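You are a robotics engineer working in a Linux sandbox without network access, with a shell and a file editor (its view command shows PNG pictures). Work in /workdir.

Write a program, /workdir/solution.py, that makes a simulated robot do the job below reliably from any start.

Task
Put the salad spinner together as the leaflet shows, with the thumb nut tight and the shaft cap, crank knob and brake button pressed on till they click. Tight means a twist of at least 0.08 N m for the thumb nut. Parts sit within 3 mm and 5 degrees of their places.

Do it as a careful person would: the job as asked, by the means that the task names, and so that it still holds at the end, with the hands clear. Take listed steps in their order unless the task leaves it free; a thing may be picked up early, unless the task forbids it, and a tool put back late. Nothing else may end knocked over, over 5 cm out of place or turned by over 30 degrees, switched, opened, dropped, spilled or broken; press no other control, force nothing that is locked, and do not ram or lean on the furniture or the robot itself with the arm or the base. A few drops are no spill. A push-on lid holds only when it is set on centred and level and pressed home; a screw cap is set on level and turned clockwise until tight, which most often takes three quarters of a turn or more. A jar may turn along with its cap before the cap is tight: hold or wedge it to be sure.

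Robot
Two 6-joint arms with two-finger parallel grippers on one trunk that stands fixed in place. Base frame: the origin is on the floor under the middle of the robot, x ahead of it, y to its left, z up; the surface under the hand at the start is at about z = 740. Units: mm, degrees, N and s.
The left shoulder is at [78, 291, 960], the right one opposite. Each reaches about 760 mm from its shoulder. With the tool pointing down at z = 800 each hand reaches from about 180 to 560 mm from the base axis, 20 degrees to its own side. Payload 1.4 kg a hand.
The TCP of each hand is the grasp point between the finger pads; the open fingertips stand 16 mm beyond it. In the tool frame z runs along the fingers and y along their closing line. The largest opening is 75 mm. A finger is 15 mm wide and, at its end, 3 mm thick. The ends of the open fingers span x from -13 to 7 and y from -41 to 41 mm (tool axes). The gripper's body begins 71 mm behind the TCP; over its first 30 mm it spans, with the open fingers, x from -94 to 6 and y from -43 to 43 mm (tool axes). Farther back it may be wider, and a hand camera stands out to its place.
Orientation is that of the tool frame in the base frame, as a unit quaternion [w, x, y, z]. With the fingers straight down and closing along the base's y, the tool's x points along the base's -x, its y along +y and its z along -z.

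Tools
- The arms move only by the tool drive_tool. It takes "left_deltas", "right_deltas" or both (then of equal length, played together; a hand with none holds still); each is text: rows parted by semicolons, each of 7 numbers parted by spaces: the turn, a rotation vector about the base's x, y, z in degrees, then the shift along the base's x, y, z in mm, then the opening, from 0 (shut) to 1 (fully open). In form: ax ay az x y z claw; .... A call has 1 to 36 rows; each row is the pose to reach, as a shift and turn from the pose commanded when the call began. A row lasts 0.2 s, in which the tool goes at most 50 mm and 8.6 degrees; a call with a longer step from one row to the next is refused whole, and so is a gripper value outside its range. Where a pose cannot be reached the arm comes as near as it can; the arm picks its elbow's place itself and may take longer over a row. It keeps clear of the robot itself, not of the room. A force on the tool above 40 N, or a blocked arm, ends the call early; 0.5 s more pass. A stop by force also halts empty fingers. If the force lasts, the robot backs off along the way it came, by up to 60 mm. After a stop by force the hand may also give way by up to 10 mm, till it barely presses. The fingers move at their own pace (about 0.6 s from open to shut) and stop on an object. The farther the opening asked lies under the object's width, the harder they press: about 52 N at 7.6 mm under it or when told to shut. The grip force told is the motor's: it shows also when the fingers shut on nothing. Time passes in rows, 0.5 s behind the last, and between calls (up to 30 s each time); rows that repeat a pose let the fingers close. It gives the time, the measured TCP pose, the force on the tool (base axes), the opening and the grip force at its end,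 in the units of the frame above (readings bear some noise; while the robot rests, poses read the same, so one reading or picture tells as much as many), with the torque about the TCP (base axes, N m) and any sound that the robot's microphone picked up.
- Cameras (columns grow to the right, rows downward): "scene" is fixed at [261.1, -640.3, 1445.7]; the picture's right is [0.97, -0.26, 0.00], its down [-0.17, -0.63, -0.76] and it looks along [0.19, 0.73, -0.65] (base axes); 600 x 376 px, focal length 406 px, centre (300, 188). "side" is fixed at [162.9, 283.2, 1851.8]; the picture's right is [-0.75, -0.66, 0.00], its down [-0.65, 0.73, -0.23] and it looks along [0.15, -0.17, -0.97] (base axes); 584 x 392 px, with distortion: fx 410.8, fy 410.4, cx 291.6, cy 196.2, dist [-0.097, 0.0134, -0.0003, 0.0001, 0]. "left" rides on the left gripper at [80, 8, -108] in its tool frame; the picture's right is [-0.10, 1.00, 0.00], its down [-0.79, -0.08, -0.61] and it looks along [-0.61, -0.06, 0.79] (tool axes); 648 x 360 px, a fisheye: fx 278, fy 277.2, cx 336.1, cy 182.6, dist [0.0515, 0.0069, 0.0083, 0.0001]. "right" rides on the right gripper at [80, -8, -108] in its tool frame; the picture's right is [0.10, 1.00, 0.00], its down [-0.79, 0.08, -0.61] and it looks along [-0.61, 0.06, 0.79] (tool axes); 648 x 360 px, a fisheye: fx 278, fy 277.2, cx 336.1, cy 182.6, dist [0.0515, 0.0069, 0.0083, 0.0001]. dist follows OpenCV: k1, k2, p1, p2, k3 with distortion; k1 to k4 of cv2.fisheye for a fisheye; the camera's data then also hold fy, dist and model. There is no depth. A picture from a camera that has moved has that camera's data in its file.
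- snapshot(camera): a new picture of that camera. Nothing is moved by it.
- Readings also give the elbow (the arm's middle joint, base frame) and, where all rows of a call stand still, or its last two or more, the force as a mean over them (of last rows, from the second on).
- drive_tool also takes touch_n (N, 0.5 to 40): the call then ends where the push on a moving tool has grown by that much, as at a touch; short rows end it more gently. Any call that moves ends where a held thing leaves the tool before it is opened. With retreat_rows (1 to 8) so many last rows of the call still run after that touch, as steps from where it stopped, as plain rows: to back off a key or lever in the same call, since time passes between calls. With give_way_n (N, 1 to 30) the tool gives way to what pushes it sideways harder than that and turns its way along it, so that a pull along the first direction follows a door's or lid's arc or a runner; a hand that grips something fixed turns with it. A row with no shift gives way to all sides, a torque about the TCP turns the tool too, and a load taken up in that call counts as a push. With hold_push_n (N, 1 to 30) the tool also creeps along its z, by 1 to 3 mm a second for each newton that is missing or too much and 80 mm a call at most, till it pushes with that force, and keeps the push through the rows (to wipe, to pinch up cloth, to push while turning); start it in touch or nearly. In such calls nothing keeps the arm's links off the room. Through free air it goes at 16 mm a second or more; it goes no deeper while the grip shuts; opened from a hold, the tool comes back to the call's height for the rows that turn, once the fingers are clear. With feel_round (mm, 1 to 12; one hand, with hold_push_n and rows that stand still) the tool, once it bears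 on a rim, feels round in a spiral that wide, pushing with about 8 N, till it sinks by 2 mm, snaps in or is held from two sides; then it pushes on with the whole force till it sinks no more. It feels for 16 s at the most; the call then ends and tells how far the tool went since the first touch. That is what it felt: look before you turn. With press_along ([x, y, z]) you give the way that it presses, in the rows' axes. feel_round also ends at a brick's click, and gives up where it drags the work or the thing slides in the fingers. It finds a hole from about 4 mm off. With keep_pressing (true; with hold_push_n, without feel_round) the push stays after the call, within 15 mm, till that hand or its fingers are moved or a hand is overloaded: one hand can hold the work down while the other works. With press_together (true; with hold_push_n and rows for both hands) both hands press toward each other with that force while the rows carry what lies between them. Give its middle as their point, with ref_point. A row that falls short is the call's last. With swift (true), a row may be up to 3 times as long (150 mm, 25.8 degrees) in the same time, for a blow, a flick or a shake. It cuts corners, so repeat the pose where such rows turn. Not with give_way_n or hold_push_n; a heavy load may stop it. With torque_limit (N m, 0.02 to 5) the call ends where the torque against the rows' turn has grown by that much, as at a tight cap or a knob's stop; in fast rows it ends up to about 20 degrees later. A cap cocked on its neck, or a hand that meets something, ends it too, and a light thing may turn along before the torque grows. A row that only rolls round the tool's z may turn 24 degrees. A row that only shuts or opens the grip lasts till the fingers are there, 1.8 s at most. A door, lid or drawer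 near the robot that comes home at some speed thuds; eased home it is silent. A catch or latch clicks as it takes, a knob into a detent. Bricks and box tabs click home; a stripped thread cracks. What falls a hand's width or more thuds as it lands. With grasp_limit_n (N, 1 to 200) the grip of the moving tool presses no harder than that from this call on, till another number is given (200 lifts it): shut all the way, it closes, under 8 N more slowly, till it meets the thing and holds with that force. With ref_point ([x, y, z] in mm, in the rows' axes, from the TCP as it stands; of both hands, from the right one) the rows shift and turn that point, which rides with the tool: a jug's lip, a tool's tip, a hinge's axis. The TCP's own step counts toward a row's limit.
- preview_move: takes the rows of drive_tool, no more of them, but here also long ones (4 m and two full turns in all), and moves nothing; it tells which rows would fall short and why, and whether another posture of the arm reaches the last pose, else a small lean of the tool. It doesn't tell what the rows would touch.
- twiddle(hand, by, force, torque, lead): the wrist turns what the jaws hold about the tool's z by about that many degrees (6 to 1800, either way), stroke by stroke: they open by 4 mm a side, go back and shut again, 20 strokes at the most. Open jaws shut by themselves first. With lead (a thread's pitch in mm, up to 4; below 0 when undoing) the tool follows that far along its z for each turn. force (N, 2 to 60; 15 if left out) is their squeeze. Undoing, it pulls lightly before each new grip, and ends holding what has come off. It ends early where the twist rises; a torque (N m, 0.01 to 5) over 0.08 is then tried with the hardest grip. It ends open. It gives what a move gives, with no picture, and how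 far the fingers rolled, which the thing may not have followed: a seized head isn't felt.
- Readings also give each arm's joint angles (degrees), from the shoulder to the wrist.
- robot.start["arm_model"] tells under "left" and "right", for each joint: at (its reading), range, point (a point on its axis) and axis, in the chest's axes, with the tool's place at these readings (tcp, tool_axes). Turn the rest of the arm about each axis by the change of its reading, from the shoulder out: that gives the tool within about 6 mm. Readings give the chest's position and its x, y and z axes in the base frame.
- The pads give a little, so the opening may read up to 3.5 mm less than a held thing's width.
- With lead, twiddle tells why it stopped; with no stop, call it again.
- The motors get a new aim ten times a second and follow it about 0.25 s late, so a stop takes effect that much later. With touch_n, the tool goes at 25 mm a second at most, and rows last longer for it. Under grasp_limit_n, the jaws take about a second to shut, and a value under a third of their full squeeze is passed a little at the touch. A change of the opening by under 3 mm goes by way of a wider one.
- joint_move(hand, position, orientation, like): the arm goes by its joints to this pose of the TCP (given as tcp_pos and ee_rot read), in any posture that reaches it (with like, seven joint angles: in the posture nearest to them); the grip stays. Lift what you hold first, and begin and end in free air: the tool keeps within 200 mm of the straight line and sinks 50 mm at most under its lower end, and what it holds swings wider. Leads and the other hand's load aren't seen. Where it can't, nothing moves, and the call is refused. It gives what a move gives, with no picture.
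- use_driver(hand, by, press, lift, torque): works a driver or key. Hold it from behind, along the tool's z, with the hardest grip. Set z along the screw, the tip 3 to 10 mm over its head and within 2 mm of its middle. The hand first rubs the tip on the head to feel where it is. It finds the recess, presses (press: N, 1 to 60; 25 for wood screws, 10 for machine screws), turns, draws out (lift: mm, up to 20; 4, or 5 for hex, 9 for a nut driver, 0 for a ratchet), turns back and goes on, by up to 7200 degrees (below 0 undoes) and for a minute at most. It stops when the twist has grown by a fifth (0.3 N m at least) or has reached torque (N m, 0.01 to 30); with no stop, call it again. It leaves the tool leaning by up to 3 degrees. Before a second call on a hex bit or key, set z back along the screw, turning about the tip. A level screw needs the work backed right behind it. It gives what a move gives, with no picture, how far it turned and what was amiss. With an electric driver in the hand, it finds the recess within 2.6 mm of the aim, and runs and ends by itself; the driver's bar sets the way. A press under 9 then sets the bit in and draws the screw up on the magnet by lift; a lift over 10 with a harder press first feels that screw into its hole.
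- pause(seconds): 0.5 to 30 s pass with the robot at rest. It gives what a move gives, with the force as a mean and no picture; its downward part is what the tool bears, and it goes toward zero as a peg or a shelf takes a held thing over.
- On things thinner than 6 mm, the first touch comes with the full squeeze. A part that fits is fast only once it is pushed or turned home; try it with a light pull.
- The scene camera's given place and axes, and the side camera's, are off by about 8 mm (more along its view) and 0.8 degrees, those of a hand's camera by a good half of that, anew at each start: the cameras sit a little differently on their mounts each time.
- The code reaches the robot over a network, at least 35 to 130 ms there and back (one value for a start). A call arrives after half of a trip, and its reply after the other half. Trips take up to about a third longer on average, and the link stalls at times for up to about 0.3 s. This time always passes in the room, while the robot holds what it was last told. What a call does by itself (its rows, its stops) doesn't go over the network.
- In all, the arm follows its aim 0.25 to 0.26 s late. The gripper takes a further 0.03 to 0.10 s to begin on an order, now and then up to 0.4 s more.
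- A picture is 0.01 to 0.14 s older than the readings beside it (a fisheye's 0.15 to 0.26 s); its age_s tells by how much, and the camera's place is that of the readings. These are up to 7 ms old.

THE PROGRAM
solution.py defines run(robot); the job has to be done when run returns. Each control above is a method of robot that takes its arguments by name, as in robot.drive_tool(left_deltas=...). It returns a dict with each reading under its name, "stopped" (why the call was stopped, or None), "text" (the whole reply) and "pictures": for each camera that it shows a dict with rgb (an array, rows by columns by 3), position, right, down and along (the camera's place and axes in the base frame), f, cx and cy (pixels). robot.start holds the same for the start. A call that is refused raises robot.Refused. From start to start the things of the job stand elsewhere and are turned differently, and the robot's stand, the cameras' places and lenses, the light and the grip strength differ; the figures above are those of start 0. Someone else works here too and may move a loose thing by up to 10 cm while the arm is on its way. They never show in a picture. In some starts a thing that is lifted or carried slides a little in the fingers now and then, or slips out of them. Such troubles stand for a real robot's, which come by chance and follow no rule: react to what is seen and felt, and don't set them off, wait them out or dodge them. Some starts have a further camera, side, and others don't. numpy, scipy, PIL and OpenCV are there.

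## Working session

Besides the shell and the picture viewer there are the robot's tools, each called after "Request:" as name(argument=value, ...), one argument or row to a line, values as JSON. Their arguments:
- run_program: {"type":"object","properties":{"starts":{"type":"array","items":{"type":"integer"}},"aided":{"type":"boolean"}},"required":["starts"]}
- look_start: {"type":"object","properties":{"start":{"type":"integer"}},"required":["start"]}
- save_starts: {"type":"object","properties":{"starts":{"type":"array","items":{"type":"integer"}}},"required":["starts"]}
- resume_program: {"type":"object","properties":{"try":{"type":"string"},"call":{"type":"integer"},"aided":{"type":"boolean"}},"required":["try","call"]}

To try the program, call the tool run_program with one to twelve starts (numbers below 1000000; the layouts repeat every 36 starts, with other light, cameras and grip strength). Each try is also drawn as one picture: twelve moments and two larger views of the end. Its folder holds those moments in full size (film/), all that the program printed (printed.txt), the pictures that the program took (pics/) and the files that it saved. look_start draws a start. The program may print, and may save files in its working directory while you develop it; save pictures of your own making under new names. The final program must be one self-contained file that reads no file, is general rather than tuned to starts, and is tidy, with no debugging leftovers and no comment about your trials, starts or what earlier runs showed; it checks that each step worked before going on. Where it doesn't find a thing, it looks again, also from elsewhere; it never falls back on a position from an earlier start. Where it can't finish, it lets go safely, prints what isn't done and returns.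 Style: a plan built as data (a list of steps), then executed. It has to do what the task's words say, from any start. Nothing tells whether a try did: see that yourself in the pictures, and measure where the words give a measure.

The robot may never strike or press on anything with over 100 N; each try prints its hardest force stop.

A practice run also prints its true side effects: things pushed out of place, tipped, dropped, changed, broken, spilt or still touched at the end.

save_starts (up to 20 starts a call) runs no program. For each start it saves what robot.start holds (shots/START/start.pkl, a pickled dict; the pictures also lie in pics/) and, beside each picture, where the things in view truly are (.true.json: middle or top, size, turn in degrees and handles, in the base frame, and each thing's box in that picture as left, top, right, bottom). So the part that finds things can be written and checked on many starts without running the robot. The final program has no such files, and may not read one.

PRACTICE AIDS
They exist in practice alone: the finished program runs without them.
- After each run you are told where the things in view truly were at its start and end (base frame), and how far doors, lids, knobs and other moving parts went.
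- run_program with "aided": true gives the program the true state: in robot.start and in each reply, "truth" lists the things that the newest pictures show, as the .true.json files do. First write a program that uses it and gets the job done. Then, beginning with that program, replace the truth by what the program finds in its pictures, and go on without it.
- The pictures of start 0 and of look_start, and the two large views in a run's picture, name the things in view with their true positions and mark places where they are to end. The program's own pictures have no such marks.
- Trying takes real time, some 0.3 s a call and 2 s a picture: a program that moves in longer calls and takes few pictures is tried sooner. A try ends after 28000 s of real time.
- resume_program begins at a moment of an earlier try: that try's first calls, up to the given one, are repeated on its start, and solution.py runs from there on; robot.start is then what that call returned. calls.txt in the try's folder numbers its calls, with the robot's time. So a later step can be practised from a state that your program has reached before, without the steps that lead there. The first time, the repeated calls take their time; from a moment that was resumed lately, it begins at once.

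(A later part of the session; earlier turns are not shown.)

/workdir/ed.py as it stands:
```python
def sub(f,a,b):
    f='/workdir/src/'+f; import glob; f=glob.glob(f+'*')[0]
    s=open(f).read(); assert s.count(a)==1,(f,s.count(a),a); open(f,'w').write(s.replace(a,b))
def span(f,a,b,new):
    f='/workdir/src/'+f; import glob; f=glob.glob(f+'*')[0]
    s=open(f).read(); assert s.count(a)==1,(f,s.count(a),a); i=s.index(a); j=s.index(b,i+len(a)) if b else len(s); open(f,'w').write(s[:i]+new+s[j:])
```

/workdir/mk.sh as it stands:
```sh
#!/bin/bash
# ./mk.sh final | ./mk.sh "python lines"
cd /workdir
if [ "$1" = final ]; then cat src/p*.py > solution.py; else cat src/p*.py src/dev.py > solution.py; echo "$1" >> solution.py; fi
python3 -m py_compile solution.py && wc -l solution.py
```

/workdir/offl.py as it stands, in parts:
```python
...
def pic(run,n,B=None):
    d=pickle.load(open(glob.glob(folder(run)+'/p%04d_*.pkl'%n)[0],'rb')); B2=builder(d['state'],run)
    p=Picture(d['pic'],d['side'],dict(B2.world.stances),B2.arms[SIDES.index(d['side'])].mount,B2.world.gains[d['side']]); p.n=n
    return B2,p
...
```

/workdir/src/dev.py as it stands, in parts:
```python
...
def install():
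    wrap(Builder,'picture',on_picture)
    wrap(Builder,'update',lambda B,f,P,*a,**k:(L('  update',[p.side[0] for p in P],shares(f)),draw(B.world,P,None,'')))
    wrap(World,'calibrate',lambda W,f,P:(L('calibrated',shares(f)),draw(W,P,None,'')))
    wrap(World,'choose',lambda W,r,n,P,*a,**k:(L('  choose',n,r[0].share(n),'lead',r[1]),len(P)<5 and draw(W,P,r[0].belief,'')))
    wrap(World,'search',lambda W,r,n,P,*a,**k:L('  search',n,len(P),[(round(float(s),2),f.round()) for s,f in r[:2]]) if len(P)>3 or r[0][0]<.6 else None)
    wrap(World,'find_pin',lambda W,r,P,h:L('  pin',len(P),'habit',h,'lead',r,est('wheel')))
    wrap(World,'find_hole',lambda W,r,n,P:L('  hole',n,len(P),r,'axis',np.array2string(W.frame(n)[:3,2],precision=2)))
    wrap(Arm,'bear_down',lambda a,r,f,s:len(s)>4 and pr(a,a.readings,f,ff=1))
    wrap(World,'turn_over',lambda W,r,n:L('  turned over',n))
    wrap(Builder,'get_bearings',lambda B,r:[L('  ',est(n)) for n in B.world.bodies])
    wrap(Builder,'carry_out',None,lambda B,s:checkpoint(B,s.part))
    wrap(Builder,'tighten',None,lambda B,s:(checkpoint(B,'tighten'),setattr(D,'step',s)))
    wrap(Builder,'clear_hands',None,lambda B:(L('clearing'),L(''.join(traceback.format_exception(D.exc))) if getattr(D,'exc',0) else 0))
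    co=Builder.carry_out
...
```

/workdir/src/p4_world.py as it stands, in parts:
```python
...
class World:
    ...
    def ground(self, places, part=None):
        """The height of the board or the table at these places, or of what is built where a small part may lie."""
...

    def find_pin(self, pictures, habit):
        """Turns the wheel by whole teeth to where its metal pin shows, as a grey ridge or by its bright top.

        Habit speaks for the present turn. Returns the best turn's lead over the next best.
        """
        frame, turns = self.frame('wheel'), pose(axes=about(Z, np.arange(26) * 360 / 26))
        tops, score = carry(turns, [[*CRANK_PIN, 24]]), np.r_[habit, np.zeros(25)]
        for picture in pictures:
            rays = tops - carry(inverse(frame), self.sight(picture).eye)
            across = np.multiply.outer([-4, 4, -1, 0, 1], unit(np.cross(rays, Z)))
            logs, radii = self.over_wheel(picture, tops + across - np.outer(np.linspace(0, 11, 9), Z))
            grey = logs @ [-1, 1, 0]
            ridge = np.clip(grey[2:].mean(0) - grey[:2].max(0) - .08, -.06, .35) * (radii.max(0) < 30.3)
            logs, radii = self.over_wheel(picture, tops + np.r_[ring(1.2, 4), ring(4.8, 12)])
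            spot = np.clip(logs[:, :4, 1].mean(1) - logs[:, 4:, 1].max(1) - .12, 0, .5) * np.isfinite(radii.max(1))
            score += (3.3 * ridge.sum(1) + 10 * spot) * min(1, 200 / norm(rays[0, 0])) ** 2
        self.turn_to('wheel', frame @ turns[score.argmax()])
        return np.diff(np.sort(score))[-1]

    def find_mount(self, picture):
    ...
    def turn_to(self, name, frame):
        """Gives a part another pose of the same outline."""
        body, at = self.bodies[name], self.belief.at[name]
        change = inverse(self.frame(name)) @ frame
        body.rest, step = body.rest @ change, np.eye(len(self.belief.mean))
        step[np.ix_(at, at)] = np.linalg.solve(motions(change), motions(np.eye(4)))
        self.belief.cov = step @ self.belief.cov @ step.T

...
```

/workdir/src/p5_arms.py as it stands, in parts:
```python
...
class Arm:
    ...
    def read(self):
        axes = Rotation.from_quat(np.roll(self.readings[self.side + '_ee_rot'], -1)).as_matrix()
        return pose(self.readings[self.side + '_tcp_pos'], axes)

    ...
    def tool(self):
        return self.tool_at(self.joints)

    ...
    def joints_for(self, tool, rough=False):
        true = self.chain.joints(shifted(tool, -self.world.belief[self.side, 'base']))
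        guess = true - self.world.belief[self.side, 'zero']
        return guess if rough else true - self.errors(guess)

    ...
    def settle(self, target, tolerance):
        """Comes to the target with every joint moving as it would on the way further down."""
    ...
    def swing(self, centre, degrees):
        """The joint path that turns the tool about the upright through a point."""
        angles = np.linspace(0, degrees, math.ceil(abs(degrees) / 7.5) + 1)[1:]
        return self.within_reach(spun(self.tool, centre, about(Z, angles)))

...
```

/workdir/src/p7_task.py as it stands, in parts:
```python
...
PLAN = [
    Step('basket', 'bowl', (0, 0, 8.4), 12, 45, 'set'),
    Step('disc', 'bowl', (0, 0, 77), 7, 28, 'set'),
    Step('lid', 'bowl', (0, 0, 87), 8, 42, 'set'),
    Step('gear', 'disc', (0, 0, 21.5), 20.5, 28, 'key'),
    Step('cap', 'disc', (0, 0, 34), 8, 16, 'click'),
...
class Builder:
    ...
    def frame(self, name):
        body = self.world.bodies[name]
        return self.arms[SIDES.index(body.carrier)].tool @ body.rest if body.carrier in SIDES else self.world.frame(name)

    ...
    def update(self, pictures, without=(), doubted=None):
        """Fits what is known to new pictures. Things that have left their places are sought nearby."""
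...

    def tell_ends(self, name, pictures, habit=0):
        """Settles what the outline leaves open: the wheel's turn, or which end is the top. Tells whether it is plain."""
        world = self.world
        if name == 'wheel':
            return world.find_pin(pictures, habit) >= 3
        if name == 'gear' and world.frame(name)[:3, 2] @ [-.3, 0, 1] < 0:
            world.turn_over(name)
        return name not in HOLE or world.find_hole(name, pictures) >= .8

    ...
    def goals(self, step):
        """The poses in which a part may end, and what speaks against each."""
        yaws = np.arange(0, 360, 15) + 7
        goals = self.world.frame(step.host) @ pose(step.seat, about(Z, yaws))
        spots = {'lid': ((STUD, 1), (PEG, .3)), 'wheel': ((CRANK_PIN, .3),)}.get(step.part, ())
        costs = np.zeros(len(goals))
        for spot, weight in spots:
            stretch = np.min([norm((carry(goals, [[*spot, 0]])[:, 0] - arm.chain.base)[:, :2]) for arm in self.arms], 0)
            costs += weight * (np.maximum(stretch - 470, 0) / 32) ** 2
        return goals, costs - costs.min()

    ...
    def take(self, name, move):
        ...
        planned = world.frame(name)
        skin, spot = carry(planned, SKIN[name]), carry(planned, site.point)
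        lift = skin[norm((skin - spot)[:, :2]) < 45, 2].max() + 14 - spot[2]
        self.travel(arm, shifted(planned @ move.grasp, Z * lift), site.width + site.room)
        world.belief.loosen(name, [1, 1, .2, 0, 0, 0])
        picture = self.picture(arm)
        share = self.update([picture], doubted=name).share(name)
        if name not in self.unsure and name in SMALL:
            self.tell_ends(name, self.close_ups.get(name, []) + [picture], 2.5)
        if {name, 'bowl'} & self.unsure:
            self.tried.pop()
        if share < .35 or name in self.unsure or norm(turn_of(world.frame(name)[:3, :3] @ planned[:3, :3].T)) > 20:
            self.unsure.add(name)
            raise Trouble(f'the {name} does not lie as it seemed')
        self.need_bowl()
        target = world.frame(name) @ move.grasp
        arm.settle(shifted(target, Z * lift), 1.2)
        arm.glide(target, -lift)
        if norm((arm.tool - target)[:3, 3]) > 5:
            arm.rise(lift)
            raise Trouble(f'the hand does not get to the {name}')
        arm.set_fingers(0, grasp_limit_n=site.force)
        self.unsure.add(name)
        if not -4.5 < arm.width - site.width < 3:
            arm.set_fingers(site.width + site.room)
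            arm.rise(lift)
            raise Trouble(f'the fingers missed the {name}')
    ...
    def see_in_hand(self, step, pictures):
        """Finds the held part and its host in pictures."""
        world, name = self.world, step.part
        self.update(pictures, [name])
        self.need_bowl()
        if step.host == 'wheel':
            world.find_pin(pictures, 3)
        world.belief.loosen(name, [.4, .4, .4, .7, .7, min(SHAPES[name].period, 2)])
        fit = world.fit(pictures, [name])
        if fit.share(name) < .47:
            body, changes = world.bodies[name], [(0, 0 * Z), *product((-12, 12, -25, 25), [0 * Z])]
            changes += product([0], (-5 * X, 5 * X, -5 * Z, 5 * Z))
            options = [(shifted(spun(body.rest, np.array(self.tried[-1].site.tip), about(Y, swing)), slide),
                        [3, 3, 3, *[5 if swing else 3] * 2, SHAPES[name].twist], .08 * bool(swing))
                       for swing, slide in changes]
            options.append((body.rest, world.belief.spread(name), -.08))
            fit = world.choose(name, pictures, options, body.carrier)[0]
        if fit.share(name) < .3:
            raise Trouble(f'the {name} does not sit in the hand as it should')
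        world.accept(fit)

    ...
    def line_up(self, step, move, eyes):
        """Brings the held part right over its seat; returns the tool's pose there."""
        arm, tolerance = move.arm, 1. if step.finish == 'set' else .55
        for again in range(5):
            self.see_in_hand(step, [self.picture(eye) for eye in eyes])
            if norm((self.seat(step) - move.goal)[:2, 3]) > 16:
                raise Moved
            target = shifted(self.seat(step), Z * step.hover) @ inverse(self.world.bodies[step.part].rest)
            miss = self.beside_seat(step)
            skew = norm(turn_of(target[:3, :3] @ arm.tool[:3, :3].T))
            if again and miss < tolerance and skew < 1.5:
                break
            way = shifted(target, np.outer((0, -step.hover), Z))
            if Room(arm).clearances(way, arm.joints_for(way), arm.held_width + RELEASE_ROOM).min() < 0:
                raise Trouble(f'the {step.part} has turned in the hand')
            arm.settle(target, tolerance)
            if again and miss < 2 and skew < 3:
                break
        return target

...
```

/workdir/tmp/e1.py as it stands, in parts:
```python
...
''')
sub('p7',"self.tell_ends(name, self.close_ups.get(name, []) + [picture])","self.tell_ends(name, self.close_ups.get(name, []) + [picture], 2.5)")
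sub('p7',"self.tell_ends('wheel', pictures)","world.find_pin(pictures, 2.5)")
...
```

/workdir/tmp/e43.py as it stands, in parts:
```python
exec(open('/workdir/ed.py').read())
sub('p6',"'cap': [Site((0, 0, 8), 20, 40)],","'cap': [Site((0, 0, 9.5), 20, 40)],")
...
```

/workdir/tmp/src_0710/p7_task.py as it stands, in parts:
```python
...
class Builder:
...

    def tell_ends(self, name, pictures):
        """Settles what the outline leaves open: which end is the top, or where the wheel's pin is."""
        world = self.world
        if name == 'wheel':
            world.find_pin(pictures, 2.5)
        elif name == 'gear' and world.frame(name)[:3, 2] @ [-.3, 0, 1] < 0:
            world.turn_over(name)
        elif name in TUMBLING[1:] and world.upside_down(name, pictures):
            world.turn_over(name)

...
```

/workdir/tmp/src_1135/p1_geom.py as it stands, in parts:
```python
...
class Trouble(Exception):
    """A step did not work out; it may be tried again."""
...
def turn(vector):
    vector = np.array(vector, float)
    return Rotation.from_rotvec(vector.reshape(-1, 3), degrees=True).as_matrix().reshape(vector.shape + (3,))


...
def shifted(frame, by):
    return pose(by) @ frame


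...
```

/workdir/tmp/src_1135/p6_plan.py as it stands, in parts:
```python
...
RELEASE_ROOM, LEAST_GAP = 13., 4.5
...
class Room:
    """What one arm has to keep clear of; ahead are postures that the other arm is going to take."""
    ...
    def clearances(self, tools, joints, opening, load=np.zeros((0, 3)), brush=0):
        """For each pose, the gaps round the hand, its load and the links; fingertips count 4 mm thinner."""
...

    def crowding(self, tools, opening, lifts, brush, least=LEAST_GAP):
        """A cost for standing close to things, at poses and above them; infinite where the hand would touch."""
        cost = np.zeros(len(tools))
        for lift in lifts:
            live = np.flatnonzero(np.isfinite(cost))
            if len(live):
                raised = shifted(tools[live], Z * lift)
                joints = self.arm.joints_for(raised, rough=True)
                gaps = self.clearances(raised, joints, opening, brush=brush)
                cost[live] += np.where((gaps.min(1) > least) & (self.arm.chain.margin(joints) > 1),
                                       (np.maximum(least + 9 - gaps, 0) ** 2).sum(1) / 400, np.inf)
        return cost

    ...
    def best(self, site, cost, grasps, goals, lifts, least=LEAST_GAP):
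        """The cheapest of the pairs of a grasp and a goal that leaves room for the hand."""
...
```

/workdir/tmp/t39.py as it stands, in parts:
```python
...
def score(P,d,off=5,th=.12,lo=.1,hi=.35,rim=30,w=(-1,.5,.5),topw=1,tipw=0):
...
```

```bash
cd /workdir; python3 - <<'E'
exec(open('/workdir/ed.py').read())
sub('p4',"def find_pin(self, pictures, habit):","def find_pin(self, pictures):")
sub('p4',"Habit speaks for the present turn. Returns the best turn's lead over the next best.","In doubt, the present turn stays. Returns the chosen turn's lead over the others.")
sub('p4',"np.r_[habit, np.zeros(25)]","np.zeros(26)")
sub('p4',"""        self.turn_to('wheel', frame @ turns[score.argmax()])
        return np.diff(np.sort(score))[-1]
""","""        best = score.argmax() if score.max() > score[0] + 2.3 else 0
        self.turn_to('wheel', frame @ turns[best])
        return score[best] - np.delete(score, best).max()
""")
sub('p7',"world.find_pin(pictures, 3)","world.find_pin(pictures)")
sub('p7',"world.find_pin(pictures, habit) >= 3","world.find_pin(pictures) >= 3")
sub('p7',"def tell_ends(self, name, pictures, habit=0):","def tell_ends(self, name, pictures):")
sub('p7',"self.close_ups.get(name, []) + [picture], 2.5)","self.close_ups.get(name, []) + [picture])")
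sub('p7',"""        costs = np.zeros(len(goals))
        for spot, weight in spots:""","""        costs = 2 * goals[:, 0, 0] * (step.part == 'wheel')  # behind the nut, its pin is hard to see
        for spot, weight in spots:""")
sub('p6',"""    def crowding(self, tools""","""    def admits(self, tools, opening):
        return self.clearances(tools, self.arm.joints_for(tools), opening).min() > 0

    def crowding(self, tools""")
sub('p7',"""            way = shifted(target, np.outer((0, -step.hover), Z))
            if Room(arm).clearances(way, arm.joints_for(way), arm.held_width + RELEASE_ROOM).min() < 0:
""","""            if not Room(arm).admits(shifted(target, np.outer((0, -step.hover), Z)), arm.held_width + RELEASE_ROOM):
""")
sub('p7',"""        target = world.frame(name) @ move.grasp
        arm.settle(""","""        target = world.frame(name) @ move.grasp
        if not Room(arm, without=[name]).admits(target[None], site.width + site.room):
            raise Trouble(f'there is no room for the hand at the {name}')
        arm.settle(""")
E
sed -i "s/lambda W,r,P,h:L('  pin',len(P),'habit',h,/lambda W,r,P:L('  pin',len(P),/" src/dev.py; ./mk.sh "MAXT=16; MAXREAL=5400"; cat dryall.sh; time bash dryall.sh 2>&1 | tail -45 | cut -c1-220
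```

```text
2409 solution.py
cd /workdir; python3 dry.py 32 6 26 21 28 $(seq 0 5) $(seq 7 14) > tmp/dry1.txt 2>&1 & python3 dry.py $(seq 15 20) 22 23 24 25 27 29 30 31 33 34 35 > tmp/dry2.txt 2>&1; wait; cat tmp/dry1.txt tmp/dry2.txt | grep -E "FAIL|LOOP|NONE|>|\*|rror"
32 bowl [642.  62.] basket:L3/37 disc:L5/42 lid:R*4*33/51(st662) gear:L7/42 cap:L4/42 wheel:L7/51 nut:r*14*30>L6/51(60/51) knob:R10/51 button:R15/37
26 bowl [642. 112.] basket:L2/37 disc:L3/37 lid:r22>L11/47(st597) gear:L6/37 cap:L5/37 wheel:R14/51 nut:R13/51(105/51) knob:L*6*12/47 button:L5/31
21 bowl [592. 112.] basket:L1/24 disc:L3/31 lid:r18>L10/47(st540) gear:L5/31 cap:L2/31 wheel:L5/24 nut:R4/42(135/51) knob:R7/47 button:L2/16
28 bowl [592.  12.] basket:L2/37 disc:L5/37 lid:R15/47(st600) gear:L6/37 cap:L4/37 wheel:R5/37 nut:l10>R3/37(105/51) knob:R2/31 button:l90>l9>L3/31
 1 bowl [542. 112.] basket:L0/16 disc:L2/16 lid:R*14*23/42(st471) gear:L4/16 cap:L3/37 wheel:L4/8 nut:L3/37(180/16) knob:L1/24 button:r6>L2/24
 2 bowl [492.  12.] basket:L0/16 disc:L2/16 lid:R5/31(st512) gear:L4/24 cap:R3/24 wheel:L4/31 nut:r84>r10>R2/24(135/31) knob:R1/16 button:L7/8
 3 bowl [492.  12.] basket:L0/16 disc:L2/16 lid:R5/31(st512) gear:r26>R4/24 cap:L3/16 wheel:R12/20 nut:R2/24(135/31) knob:L2/31 button:L2/8
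 7 bowl [492.  12.] basket:L0/16 disc:L2/16 lid:R4/24(st473) gear:L4/24 cap:R2/24 wheel:R3/24 nut:r11>L1/16(180/16) knob:R1/16 button:R4/37
 9 bowl [492.  12.] basket:L0/16 disc:L2/16 lid:R4/24(st473) gear:R4/24 cap:r11>R2/24 wheel:L8/31 nut:L2/31(180/16) knob:L1/16 button:L2/24
11 bowl [542. 112.] basket:L0/16 disc:L2/16 lid:R13/42(st557) gear:L4/24 cap:r*14*37>L2/24 wheel:L8/31 nut:L2/31(120/47) knob:L5/47 button:L2/16
12 bowl [442. 112.] basket:L0/8 disc:L2/8 lid:R3/24(st472) gear:L4/8 cap:R3/31 wheel:L5/8 nut:l*14*22>L1/16(180/16) knob:L4/47 button:L2/0
13 bowl [442.  12.] basket:L0/8 disc:L2/8 lid:R2/16(st432) gear:l*14*104>l13>L3/16 cap:R1/16 wheel:R4/16 nut:R3/16(195/8) knob:L2/24 button:L4/37
16 bowl [492. 112.] basket:L0/8 disc:L2/8 lid:L6/47(st474) gear:L4/16 cap:l*14*18>L1/16 wheel:L4/8 nut:L4/16(180/16) knob:L2/16 button:L2/8
19 bowl [492. -38.] basket:L1/24 disc:L2/24 lid:R5/24(st480) gear:R3/16 cap:R1/16 wheel:R3/16 nut:R2/16(165/16) knob:R1/16 button:r7>L2/24
20 bowl [542.  12.] basket:L1/24 disc:L3/31 lid:R9/37(st556) gear:R4/31 cap:L13/24 wheel:R6/24 nut:r92>r15>R2/31(120/47) knob:R1/24 button:L2/16
22 bowl [442. 162.] basket:L0/8 disc:L2/8 lid:L3/16(st418) gear:l*14*32>L4/16 cap:R3/37 wheel:L6/0 nut:L1/8(195/0) knob:L2/31 button:l*14*33>L2/16
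25 bowl [492.  12.] basket:L0/16 disc:L3/16 lid:R5/31(st512) gear:R11/47 cap:l86>l10>L2/24 wheel:R9/16 nut:L2/31(135/31) knob:R1/16 button:L2/8
31 bowl [542.  12.] basket:L1/24 disc:L3/31 lid:R7/37(st515) gear:L5/31 cap:L2/31 wheel:R8/31 nut:r*14*39>L2/24(135/37) knob:L3/37 button:R5/42
33 bowl [492.  12.] basket:L0/16 disc:L2/16 lid:R5/31(st512) gear:l13>R4/24 cap:L2/24 wheel:R3/16 nut:R12/10(135/31) knob:L3/42 button:R4/16
real	1m57.136s
user	3m46.821s
sys	0m2.922s
```

```bash
cd /workdir; python3 - <<'E'
exec(open('/workdir/ed.py').read())
sub('p6',"""    def admits(self, tools, opening):
        return self.clearances(tools, self.arm.joints_for(tools), opening).min() > 0""","""    def admits(self, tools, opening, brush=0):
        return self.clearances(tools, self.arm.joints_for(tools), opening, brush=brush).min() > 0""")
sub('p7',"admits(target[None], site.width + site.room):","admits(target[None], site.width + site.room, site.brush / 2):")
E
./mk.sh "MAXT=20; MAXREAL=7500"; cat > tmp/t42.py <<'E'
exec(open('/workdir/offl.py').read())
B,p=pic('040_start94',483); B.update([p]); a=B.arms[0]
print(Room(a,without=['button']).admits(a.tool[None],40,2), len(a.swing(a.tool[:3,3],35)), len(a.swing(a.tool[:3,3]+500*X,170)))
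print(B.goals(PLAN[5])[1]); print(B.world.ground(np.array([[441,162,0.],[300,0,0]]),'knob'),B.world.ground(np.array([[441,192,0.],[300,0,0]]),'nut'))
B,p=pic('040_start78',153); a=B.arms[1]
for d in (35,-35,70,-70): print(d,len(a.swing(B.frame('gear')[:3,3],d)))
E
python3 tmp/t42.py; rm -rf tmp/src_041; cp -r src tmp/src_041
```

```text
2409 solution.py
True 5 4
[1.9 2.4 2.9 3.3 3.7 3.9 4.  4.  3.8 3.5 3.1 2.6 2.1 1.6 1.1 0.7 0.3 0.1 0.  0.  0.2 0.5 0.9 1.4]
[752. 752.] [850.7 752. ]
35 4
-35 4
70 4
-70 4
```

Request:
run_program(
  starts=[110,139,248,112,135,141,118,116,129,131,134,124],
)

```text
start 110: the program ran to its end; ended at 1335 s after 617 calls; force stops 0; side effects: none; picture: runs/041_start110/film.png
truly, at the start (base frame, mm): spinner basket middle [507.0, 217.0, 790.0], turned -90.0 degrees; drive disc middle [427.0, 424.0, 773.0], turned -18.0 degrees; spinner lid middle [487.0, -223.0, 773.0], turned -90.0 degrees; small gear middle [392.0, 199.0, 758.0], turned 113.0 degrees; crank wheel middle [293.0, -106.0, 764.0], turned 69.0 degrees; shaft cap middle [253.0, 235.0, 748.0], turned -28.0 degrees; thumb nut middle [258.0, -294.0, 752.0], turned 88.0 degrees; crank knob middle [419.0, -349.0, 768.0], turned 73.0 degrees; brake button middle [266.0, -17.0, 747.0], turned -17.0 degrees; spinner bowl middle [492.0, 12.0, 799.0], turned -90.0 degrees; spinner board middle [447.0, 12.0, 759.0], turned -90.0 degrees
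truly, at the end (base frame, mm): spinner basket middle [493.0, 11.0, 798.0], turned -123.0 degrees; drive disc middle [492.0, 12.0, 850.0], turned -124.0 degrees; spinner lid middle [492.0, 11.0, 860.0], turned -78.0 degrees; small gear middle [492.0, 12.0, 856.0], turned 49.0 degrees; crank wheel middle [501.0, -33.0, 863.0], turned -170.0 degrees; shaft cap middle [492.0, 12.0, 871.0], turned -73.0 degrees; thumb nut middle [501.0, -33.0, 880.0], turned -48.0 degrees; crank knob middle [478.0, -37.0, 877.0], turned 105.0 degrees; brake button middle [433.0, -1.0, 857.0], turned -67.0 degrees; green napkin middle [400.0, 683.0, 760.0], its own corners [[421.0, 668.0, 740.0], [383.0, 562.0, 741.0], [446.0, 643.0, 751.0], [382.0, 827.0, 741.0]], 18% lying open
disc: the disc slipped out
button: the left arm did not get through
button: the right arm did not get through
button: the left arm did not get through
button: the left arm did not get through
The salad spinner is put together.
calls 617 pics 130 real 2982s

start 139: the program ran to its end; ended at 1349 s after 626 calls; force stops 1, the hardest at 40 N; side effects: none; picture: runs/041_start139/film.png
truly, at the start (base frame, mm): spinner basket middle [557.0, 217.0, 790.0], turned -90.0 degrees; drive disc middle [440.0, 412.0, 773.0], turned -98.0 degrees; spinner lid middle [508.0, -380.0, 773.0], turned 1.0 degrees; small gear middle [411.0, 204.0, 758.0], turned -104.0 degrees; crank wheel middle [580.0, -211.0, 764.0], turned -46.0 degrees; shaft cap middle [375.0, -83.0, 760.0], turned 53.0 degrees; thumb nut middle [313.0, -410.0, 752.0], turned -91.0 degrees; crank knob middle [370.0, -227.0, 768.0], turned 88.0 degrees; brake button middle [610.0, -125.0, 759.0], turned -48.0 degrees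; spinner bowl middle [542.0, 12.0, 799.0], turned -90.0 degrees; spinner board middle [497.0, 12.0, 759.0], turned -90.0 degrees
truly, at the end (base frame, mm): spinner basket middle [543.0, 9.0, 798.0], turned -114.0 degrees; drive disc middle [544.0, 10.0, 850.0], turned -149.0 degrees; spinner lid middle [544.0, 10.0, 860.0], turned 140.0 degrees; small gear middle [544.0, 10.0, 856.0], turned -99.0 degrees; crank wheel middle [509.0, 39.0, 863.0], turned 178.0 degrees; shaft cap middle [544.0, 10.0, 871.0], turned 69.0 degrees; thumb nut middle [509.0, 39.0, 880.0], turned -154.0 degrees; crank knob middle [485.0, 40.0, 877.0], turned 134.0 degrees; brake button middle [582.0, 57.0, 857.0], turned -54.0 degrees; green napkin middle [450.0, 683.0, 760.0], its own corners [[471.0, 668.0, 740.0], [433.0, 562.0, 741.0], [496.0, 643.0, 751.0], [432.0, 826.0, 741.0]], 18% lying open
wheel: the wheel does not lie as it seemed
wheel: the right arm did not get through
The salad spinner is put together.
calls 626 pics 128 real 3092s

start 248: the program ran to its end; ended at 1583 s after 823 calls; force stops 0; side effects: none; picture: runs/041_start248/film.png
truly, at the start (base frame, mm): spinner basket middle [657.0, 267.0, 790.0], turned -90.0 degrees; drive disc middle [471.0, 437.0, 773.0], turned 177.0 degrees; spinner lid middle [655.0, -208.0, 773.0], turned -52.0 degrees; small gear middle [504.0, 20.0, 758.0], turned 26.0 degrees; crank wheel middle [446.0, -133.0, 764.0], turned 135.0 degrees; shaft cap middle [523.0, 184.0, 760.0], turned 119.0 degrees; thumb nut middle [521.0, -378.0, 752.0], turned 179.0 degrees; crank knob middle [447.0, -354.0, 768.0], turned 172.0 degrees; brake button middle [422.0, 51.0, 753.0], turned 56.0 degrees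; spinner board middle [597.0, 62.0, 759.0], turned -90.0 degrees; spinner bowl middle [642.0, 62.0, 799.0], turned -90.0 degrees
truly, at the end (base frame, mm): spinner basket middle [645.0, 60.0, 798.0], turned -100.0 degrees; drive disc middle [645.0, 61.0, 850.0], turned 121.0 degrees; spinner lid middle [645.0, 60.0, 860.0], turned -92.0 degrees; small gear middle [645.0, 61.0, 856.0], turned 52.0 degrees; crank wheel middle [644.0, 14.0, 863.0], turned 114.0 degrees; shaft cap middle [645.0, 61.0, 871.0], turned 123.0 degrees; thumb nut middle [644.0, 15.0, 880.0], turned -134.0 degrees; crank knob middle [634.0, 36.0, 877.0], turned -151.0 degrees; brake button middle [585.0, 62.0, 857.0], turned -53.0 degrees
cap: the cap does not lie as it seemed
button: the right arm does not reach
The salad spinner is put together.
calls 823 pics 168 real 3849s

start 112: the program ran to its end; ended at 1236 s after 578 calls; force stops 0; side effects: none; picture: runs/041_start112/film.png
truly, at the start (base frame, mm): spinner basket middle [507.0, 217.0, 790.0], turned -90.0 degrees; drive disc middle [445.0, 397.0, 773.0], turned 0.0 degrees; spinner lid middle [407.0, -422.0, 773.0], turned -176.0 degrees; small gear middle [275.0, 228.0, 754.0], turned -122.0 degrees; crank wheel middle [292.0, -40.0, 764.0], turned 114.0 degrees; shaft cap middle [398.0, 237.0, 760.0], turned 107.0 degrees; thumb nut middle [296.0, -209.0, 760.0], turned 81.0 degrees; crank knob middle [349.0, -147.0, 768.0], turned -4.0 degrees; brake button middle [391.0, 156.0, 759.0], turned 140.0 degrees; spinner bowl middle [492.0, 12.0, 799.0], turned -90.0 degrees; green napkin middle [400.0, 683.0, 760.0], its own corners [[421.0, 668.0, 740.0], [383.0, 562.0, 741.0], [446.0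, 643.0, 751.0], [382.0, 827.0, 741.0]], 18% lying open; spinner board middle [447.0, 12.0, 759.0], turned -90.0 degrees
truly, at the end (base frame, mm): spinner basket middle [496.0, 10.0, 798.0], turned -90.0 degrees; drive disc middle [495.0, 10.0, 850.0], turned -21.0 degrees; spinner lid middle [494.0, 10.0, 860.0], turned -74.0 degrees; small gear middle [495.0, 10.0, 856.0], turned 169.0 degrees; crank wheel middle [507.0, -34.0, 863.0], turned 175.0 degrees; shaft cap middle [495.0, 10.0, 871.0], turned 75.0 degrees; thumb nut middle [507.0, -34.0, 880.0], turned 138.0 degrees; crank knob middle [483.0, -32.0, 877.0], turned -31.0 degrees; brake button middle [437.0, -7.0, 857.0], turned 134.0 degrees; green napkin middle [400.0, 683.0, 760.0], its own corners [[421.0, 668.0, 740.0], [383.0, 562.0, 741.0], [446.0, 643.0, 751.0], [382.0, 827.0, 741.0]], 18% lying open
The salad spinner is put together.
calls 578 pics 117 real 2944s

start 135: the program ran to its end; ended at 1120 s after 530 calls; force stops 0; side effects: none; picture: runs/041_start135/film.png
truly, at the start (base frame, mm): spinner basket middle [557.0, 267.0, 790.0], turned -90.0 degrees; drive disc middle [421.0, 499.0, 772.0], turned 126.0 degrees; spinner lid middle [466.0, -177.0, 773.0], turned -97.0 degrees; small gear middle [326.0, 161.0, 754.0], turned -99.0 degrees; crank wheel middle [356.0, -3.0, 764.0], turned -32.0 degrees; shaft cap middle [426.0, 340.0, 760.0], turned -103.0 degrees; thumb nut middle [386.0, -390.0, 748.0], turned 60.0 degrees; crank knob middle [602.0, -212.0, 768.0], turned 35.0 degrees; brake button middle [370.0, 224.0, 759.0], turned 37.0 degrees; green napkin middle [450.0, 733.0, 760.0], its own corners [[471.0, 718.0, 740.0], [433.0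, 612.0, 741.0], [496.0, 693.0, 751.0], [432.0, 876.0, 741.0]], 18% lying open; spinner bowl middle [542.0, 62.0, 799.0], turned -90.0 degrees; spinner board middle [497.0, 62.0, 759.0], turned -90.0 degrees
truly, at the end (base frame, mm): spinner basket middle [544.0, 61.0, 798.0], turned -132.0 degrees; drive disc middle [543.0, 61.0, 850.0], turned 24.0 degrees; spinner lid middle [542.0, 61.0, 860.0], turned -158.0 degrees; small gear middle [543.0, 61.0, 856.0], turned 153.0 degrees; crank wheel middle [500.0, 45.0, 863.0], turned -141.0 degrees; shaft cap middle [543.0, 61.0, 871.0], turned -131.0 degrees; thumb nut middle [500.0, 44.0, 880.0], turned 180.0 degrees; crank knob middle [482.0, 30.0, 877.0], turned 53.0 degrees; brake button middle [520.0, 117.0, 857.0], turned 33.0 degrees; green napkin middle [450.0, 733.0, 760.0], its own corners [[471.0, 718.0, 740.0], [433.0, 612.0, 741.0], [496.0, 693.0, 751.0], [432.0, 876.0, 741.0]], 18% lying open
The salad spinner is put together.
calls 530 pics 112 real 2624s

start 141: the program ran to its end; ended at 1192 s after 553 calls; force stops 0; side effects: none; picture: runs/041_start141/film.png
truly, at the start (base frame, mm): spinner basket middle [507.0, 217.0, 790.0], turned -90.0 degrees; drive disc middle [381.0, 450.0, 772.0], turned -177.0 degrees; spinner lid middle [487.0, -223.0, 773.0], turned -90.0 degrees; small gear middle [273.0, 272.0, 753.0], turned 61.0 degrees; crank wheel middle [344.0, -258.0, 764.0], turned -179.0 degrees; shaft cap middle [401.0, 223.0, 760.0], turned 173.0 degrees; thumb nut middle [260.0, -409.0, 748.0], turned -103.0 degrees; crank knob middle [283.0, -302.0, 768.0], turned 95.0 degrees; brake button middle [262.0, 91.0, 747.0], turned -93.0 degrees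; spinner bowl middle [492.0, 12.0, 799.0], turned -90.0 degrees; spinner board middle [447.0, 12.0, 759.0], turned -90.0 degrees
truly, at the end (base frame, mm): spinner basket middle [495.0, 13.0, 798.0], turned -98.0 degrees; drive disc middle [495.0, 12.0, 850.0], turned 102.0 degrees; spinner lid middle [495.0, 11.0, 860.0], turned -75.0 degrees; small gear middle [495.0, 12.0, 856.0], turned 110.0 degrees; crank wheel middle [507.0, -33.0, 863.0], turned -173.0 degrees; shaft cap middle [495.0, 12.0, 871.0], turned 160.0 degrees; thumb nut middle [507.0, -33.0, 880.0], turned -50.0 degrees; crank knob middle [483.0, -36.0, 877.0], turned 167.0 degrees; brake button middle [437.0, -4.0, 857.0], turned 139.0 degrees; green napkin middle [400.0, 683.0, 760.0], its own corners [[421.0, 668.0, 740.0], [383.0, 562.0, 741.0], [446.0, 643.0, 751.0], [382.0, 827.0, 741.0]], 18% lying open
The salad spinner is put together.
calls 553 pics 118 real 2832s

start 118: the program ran to its end; ended at 1083 s after 511 calls; force stops 0; side effects: none; picture: runs/041_start118/film.png
truly, at the start (base frame, mm): spinner basket middle [557.0, 267.0, 790.0], turned -90.0 degrees; drive disc middle [451.0, 470.0, 773.0], turned -159.0 degrees; spinner lid middle [537.0, -173.0, 773.0], turned -90.0 degrees; small gear middle [341.0, 153.0, 758.0], turned 133.0 degrees; crank wheel middle [389.0, -7.0, 764.0], turned -143.0 degrees; shaft cap middle [483.0, -52.0, 760.0], turned -88.0 degrees; thumb nut middle [485.0, -338.0, 760.0], turned 30.0 degrees; crank knob middle [366.0, -388.0, 756.0], turned 57.0 degrees; brake button middle [322.0, 77.0, 753.0], turned -73.0 degrees; spinner bowl middle [542.0, 62.0, 799.0], turned -90.0 degrees; spinner board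 middle [497.0, 62.0, 759.0], turned -90.0 degrees
truly, at the end (base frame, mm): spinner basket middle [542.0, 61.0, 798.0], turned -113.0 degrees; drive disc middle [542.0, 61.0, 850.0], turned 148.0 degrees; spinner lid middle [542.0, 61.0, 860.0], turned -163.0 degrees; small gear middle [542.0, 61.0, 856.0], turned -163.0 degrees; crank wheel middle [499.0, 47.0, 863.0], turned 169.0 degrees; shaft cap middle [542.0, 61.0, 871.0], turned -89.0 degrees; thumb nut middle [498.0, 47.0, 880.0], turned 55.0 degrees; crank knob middle [475.0, 52.0, 877.0], turned 10.0 degrees; brake button middle [524.0, 118.0, 857.0], turned 7.0 degrees; green napkin middle [450.0, 733.0, 760.0], its own corners [[471.0, 718.0, 740.0], [433.0, 612.0, 741.0], [496.0, 693.0, 751.0], [432.0, 876.0, 741.0]], 18% lying open
The salad spinner is put together.
calls 511 pics 113 real 2632s

start 116: the program ran to its end; ended at 1034 s after 500 calls; force stops 0; side effects: none; picture: runs/041_start116/film.png
truly, at the start (base frame, mm): spinner basket middle [507.0, 267.0, 790.0], turned -90.0 degrees; drive disc middle [369.0, 404.0, 773.0], turned -90.0 degrees; spinner lid middle [487.0, -173.0, 773.0], turned -90.0 degrees; small gear middle [292.0, 42.0, 758.0], turned 82.0 degrees; crank wheel middle [275.0, -154.0, 762.0], turned 5.0 degrees; shaft cap middle [484.0, 415.0, 760.0], turned -169.0 degrees; thumb nut middle [360.0, -111.0, 760.0], turned -16.0 degrees; crank knob middle [366.0, -175.0, 768.0], turned 54.0 degrees; brake button middle [259.0, -82.0, 747.0], turned -89.0 degrees; spinner bowl middle [492.0, 62.0, 799.0], turned -90.0 degrees; spinner board middle [447.0, 62.0, 759.0], turned -90.0 degrees; green napkin middle [400.0, 733.0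, 760.0], its own corners [[421.0, 718.0, 740.0], [383.0, 612.0, 741.0], [446.0, 693.0, 751.0], [382.0, 877.0, 741.0]], 18% lying open
truly, at the end (base frame, mm): spinner basket middle [492.0, 60.0, 798.0], turned -113.0 degrees; drive disc middle [491.0, 61.0, 850.0], turned -127.0 degrees; spinner lid middle [491.0, 61.0, 860.0], turned -142.0 degrees; small gear middle [491.0, 61.0, 856.0], turned 165.0 degrees; crank wheel middle [455.0, 33.0, 863.0], turned 170.0 degrees; shaft cap middle [491.0, 61.0, 871.0], turned 145.0 degrees; thumb nut middle [455.0, 33.0, 880.0], turned 14.0 degrees; crank knob middle [431.0, 37.0, 877.0], turned 93.0 degrees; brake button middle [454.0, 109.0, 857.0], turned 61.0 degrees; green napkin middle [400.0, 733.0, 760.0], its own corners [[421.0, 718.0, 740.0], [383.0, 612.0, 741.0], [446.0, 693.0, 751.0], [382.0, 877.0, 741.0]], 18% lying open
gear: the gear does not lie as it seemed
The salad spinner is put together.
calls 500 pics 114 real 2432s

start 129: the program ran to its end; ended at 1467 s after 737 calls; force stops 0; side effects: none; picture: runs/041_start129/film.png
truly, at the start (base frame, mm): spinner basket middle [607.0, 317.0, 790.0], turned -90.0 degrees; drive disc middle [469.0, 454.0, 773.0], turned -90.0 degrees; spinner lid middle [572.0, -98.0, 773.0], turned 5.0 degrees; small gear middle [399.0, 296.0, 758.0], turned 105.0 degrees; crank wheel middle [376.0, -192.0, 763.0], turned 122.0 degrees; shaft cap middle [465.0, 255.0, 760.0], turned 88.0 degrees; thumb nut middle [537.0, -265.0, 760.0], turned -70.0 degrees; crank knob middle [451.0, -314.0, 768.0], turned 72.0 degrees; brake button middle [416.0, 165.0, 759.0], turned -90.0 degrees
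truly, at the end (base frame, mm): spinner basket middle [597.0, 109.0, 798.0], turned -112.0 degrees; drive disc middle [597.0, 109.0, 850.0], turned -125.0 degrees; spinner lid middle [597.0, 109.0, 860.0], turned -37.0 degrees; small gear middle [597.0, 109.0, 856.0], turned 117.0 degrees; crank wheel middle [634.0, 81.0, 863.0], turned 139.0 degrees; shaft cap middle [597.0, 109.0, 871.0], turned 90.0 degrees; thumb nut middle [634.0, 81.0, 880.0], turned -84.0 degrees; crank knob middle [616.0, 97.0, 877.0], turned 120.0 degrees; brake button middle [562.0, 60.0, 857.0], turned -105.0 degrees
lid: the right arm does not reach
wheel: the left arm does not reach
The salad spinner is put together.
calls 737 pics 150 real 3382s

start 131: the program ran to its end; ended at 1350 s after 635 calls; force stops 0; side effects: none; picture: runs/041_start131/film.png
truly, at the start (base frame, mm): spinner basket middle [507.0, 217.0, 790.0], turned -90.0 degrees; drive disc middle [355.0, 436.0, 773.0], turned -92.0 degrees; spinner lid middle [487.0, -223.0, 773.0], turned -90.0 degrees; small gear middle [483.0, 339.0, 758.0], turned 65.0 degrees; crank wheel middle [275.0, -67.0, 762.0], turned 92.0 degrees; shaft cap middle [332.0, 202.0, 760.0], turned -127.0 degrees; thumb nut middle [292.0, 49.0, 760.0], turned 77.0 degrees; crank knob middle [385.0, -412.0, 768.0], turned 57.0 degrees; brake button middle [288.0, 226.0, 759.0], turned 84.0 degrees; spinner bowl middle [492.0, 12.0, 799.0], turned -90.0 degrees; spinner board middle [447.0, 12.0, 759.0], turned -90.0 degrees
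truly, at the end (base frame, mm): spinner basket middle [496.0, 13.0, 798.0], turned -101.0 degrees; drive disc middle [496.0, 13.0, 850.0], turned -142.0 degrees; spinner lid middle [496.0, 12.0, 860.0], turned -79.0 degrees; small gear middle [496.0, 13.0, 856.0], turned 36.0 degrees; crank wheel middle [504.0, -33.0, 863.0], turned -164.0 degrees; shaft cap middle [496.0, 13.0, 871.0], turned -139.0 degrees; thumb nut middle [504.0, -33.0, 880.0], turned 49.0 degrees; crank knob middle [481.0, -40.0, 877.0], turned 96.0 degrees; brake button middle [437.0, 0.0, 857.0], turned 70.0 degrees; green napkin middle [400.0, 683.0, 760.0], its own corners [[421.0, 668.0, 740.0], [383.0, 562.0, 741.0], [446.0, 643.0, 751.0], [382.0, 827.0, 741.0]], 18% lying open
button: the button does not go on
The salad spinner is put together.
calls 635 pics 136 real 3068s

start 134: the program ran to its end; ended at 1519 s after 675 calls; force stops 0; side effects: none; picture: runs/041_start134/film.png
truly, at the start (base frame, mm): spinner basket middle [657.0, 317.0, 790.0], turned -90.0 degrees; drive disc middle [519.0, 454.0, 773.0], turned -90.0 degrees; spinner lid middle [637.0, -123.0, 773.0], turned -90.0 degrees; small gear middle [453.0, 270.0, 758.0], turned -18.0 degrees; crank wheel middle [483.0, -225.0, 764.0], turned 67.0 degrees; shaft cap middle [413.0, 172.0, 748.0], turned 86.0 degrees; thumb nut middle [511.0, -347.0, 748.0], turned -113.0 degrees; crank knob middle [406.0, -251.0, 756.0], turned 118.0 degrees; brake button middle [418.0, -137.0, 747.0], turned -74.0 degrees
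truly, at the end (base frame, mm): spinner basket middle [642.0, 108.0, 798.0], turned -115.0 degrees; drive disc middle [635.0, 111.0, 857.0], turned -154.0 degrees; spinner lid middle [634.0, 111.0, 867.0], turned -156.0 degrees; small gear middle [635.0, 111.0, 864.0], turned -86.0 degrees; crank wheel middle [592.0, 92.0, 869.0], turned 36.0 degrees; shaft cap middle [636.0, 110.0, 878.0], turned 9.0 degrees; thumb nut middle [592.0, 92.0, 886.0], turned -142.0 degrees; crank knob middle [611.0, 106.0, 883.0], turned 111.0 degrees; brake button middle [610.0, 165.0, 863.0], turned -87.0 degrees
knob: the seat is not where it was
button: the seat is not where it was
The salad spinner is put together.
calls 675 pics 135 real 3282s

start 124: the program ran to its end; ended at 1100 s after 526 calls; force stops 0; side effects: none; picture: runs/041_start124/film.png
truly, at the start (base frame, mm): spinner basket middle [507.0, 317.0, 790.0], turned -90.0 degrees; drive disc middle [410.0, 526.0, 773.0], turned -123.0 degrees; spinner lid middle [470.0, -228.0, 773.0], turned -131.0 degrees; small gear middle [305.0, 86.0, 758.0], turned -125.0 degrees; crank wheel middle [335.0, -23.0, 764.0], turned -90.0 degrees; shaft cap middle [271.0, 255.0, 748.0], turned -50.0 degrees; thumb nut middle [258.0, -183.0, 748.0], turned 141.0 degrees; crank knob middle [273.0, 34.0, 756.0], turned -36.0 degrees; brake button middle [352.0, 338.0, 759.0], turned 95.0 degrees; spinner bowl middle [492.0, 112.0, 799.0], turned -90.0 degrees; spinner board middle [447.0, 112.0, 759.0], turned -90.0 degrees
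truly, at the end (base frame, mm): spinner basket middle [490.0, 110.0, 798.0], turned -115.0 degrees; drive disc middle [490.0, 110.0, 850.0], turned -178.0 degrees; spinner lid middle [490.0, 110.0, 860.0], turned -121.0 degrees; small gear middle [490.0, 110.0, 856.0], turned -125.0 degrees; crank wheel middle [467.0, 71.0, 863.0], turned -159.0 degrees; shaft cap middle [490.0, 110.0, 871.0], turned -89.0 degrees; thumb nut middle [467.0, 71.0, 880.0], turned -91.0 degrees; crank knob middle [444.0, 62.0, 877.0], turned -83.0 degrees; brake button middle [438.0, 140.0, 857.0], turned 55.0 degrees; green napkin middle [400.0, 783.0, 760.0], its own corners [[421.0, 768.0, 740.0], [383.0, 662.0, 741.0], [446.0, 743.0, 751.0], [382.0, 927.0, 741.0]], 18% lying open
cap: the hand does not get to the cap
cap: the hand does not get to the cap
The salad spinner is put together.
calls 526 pics 112 real 2486s
```

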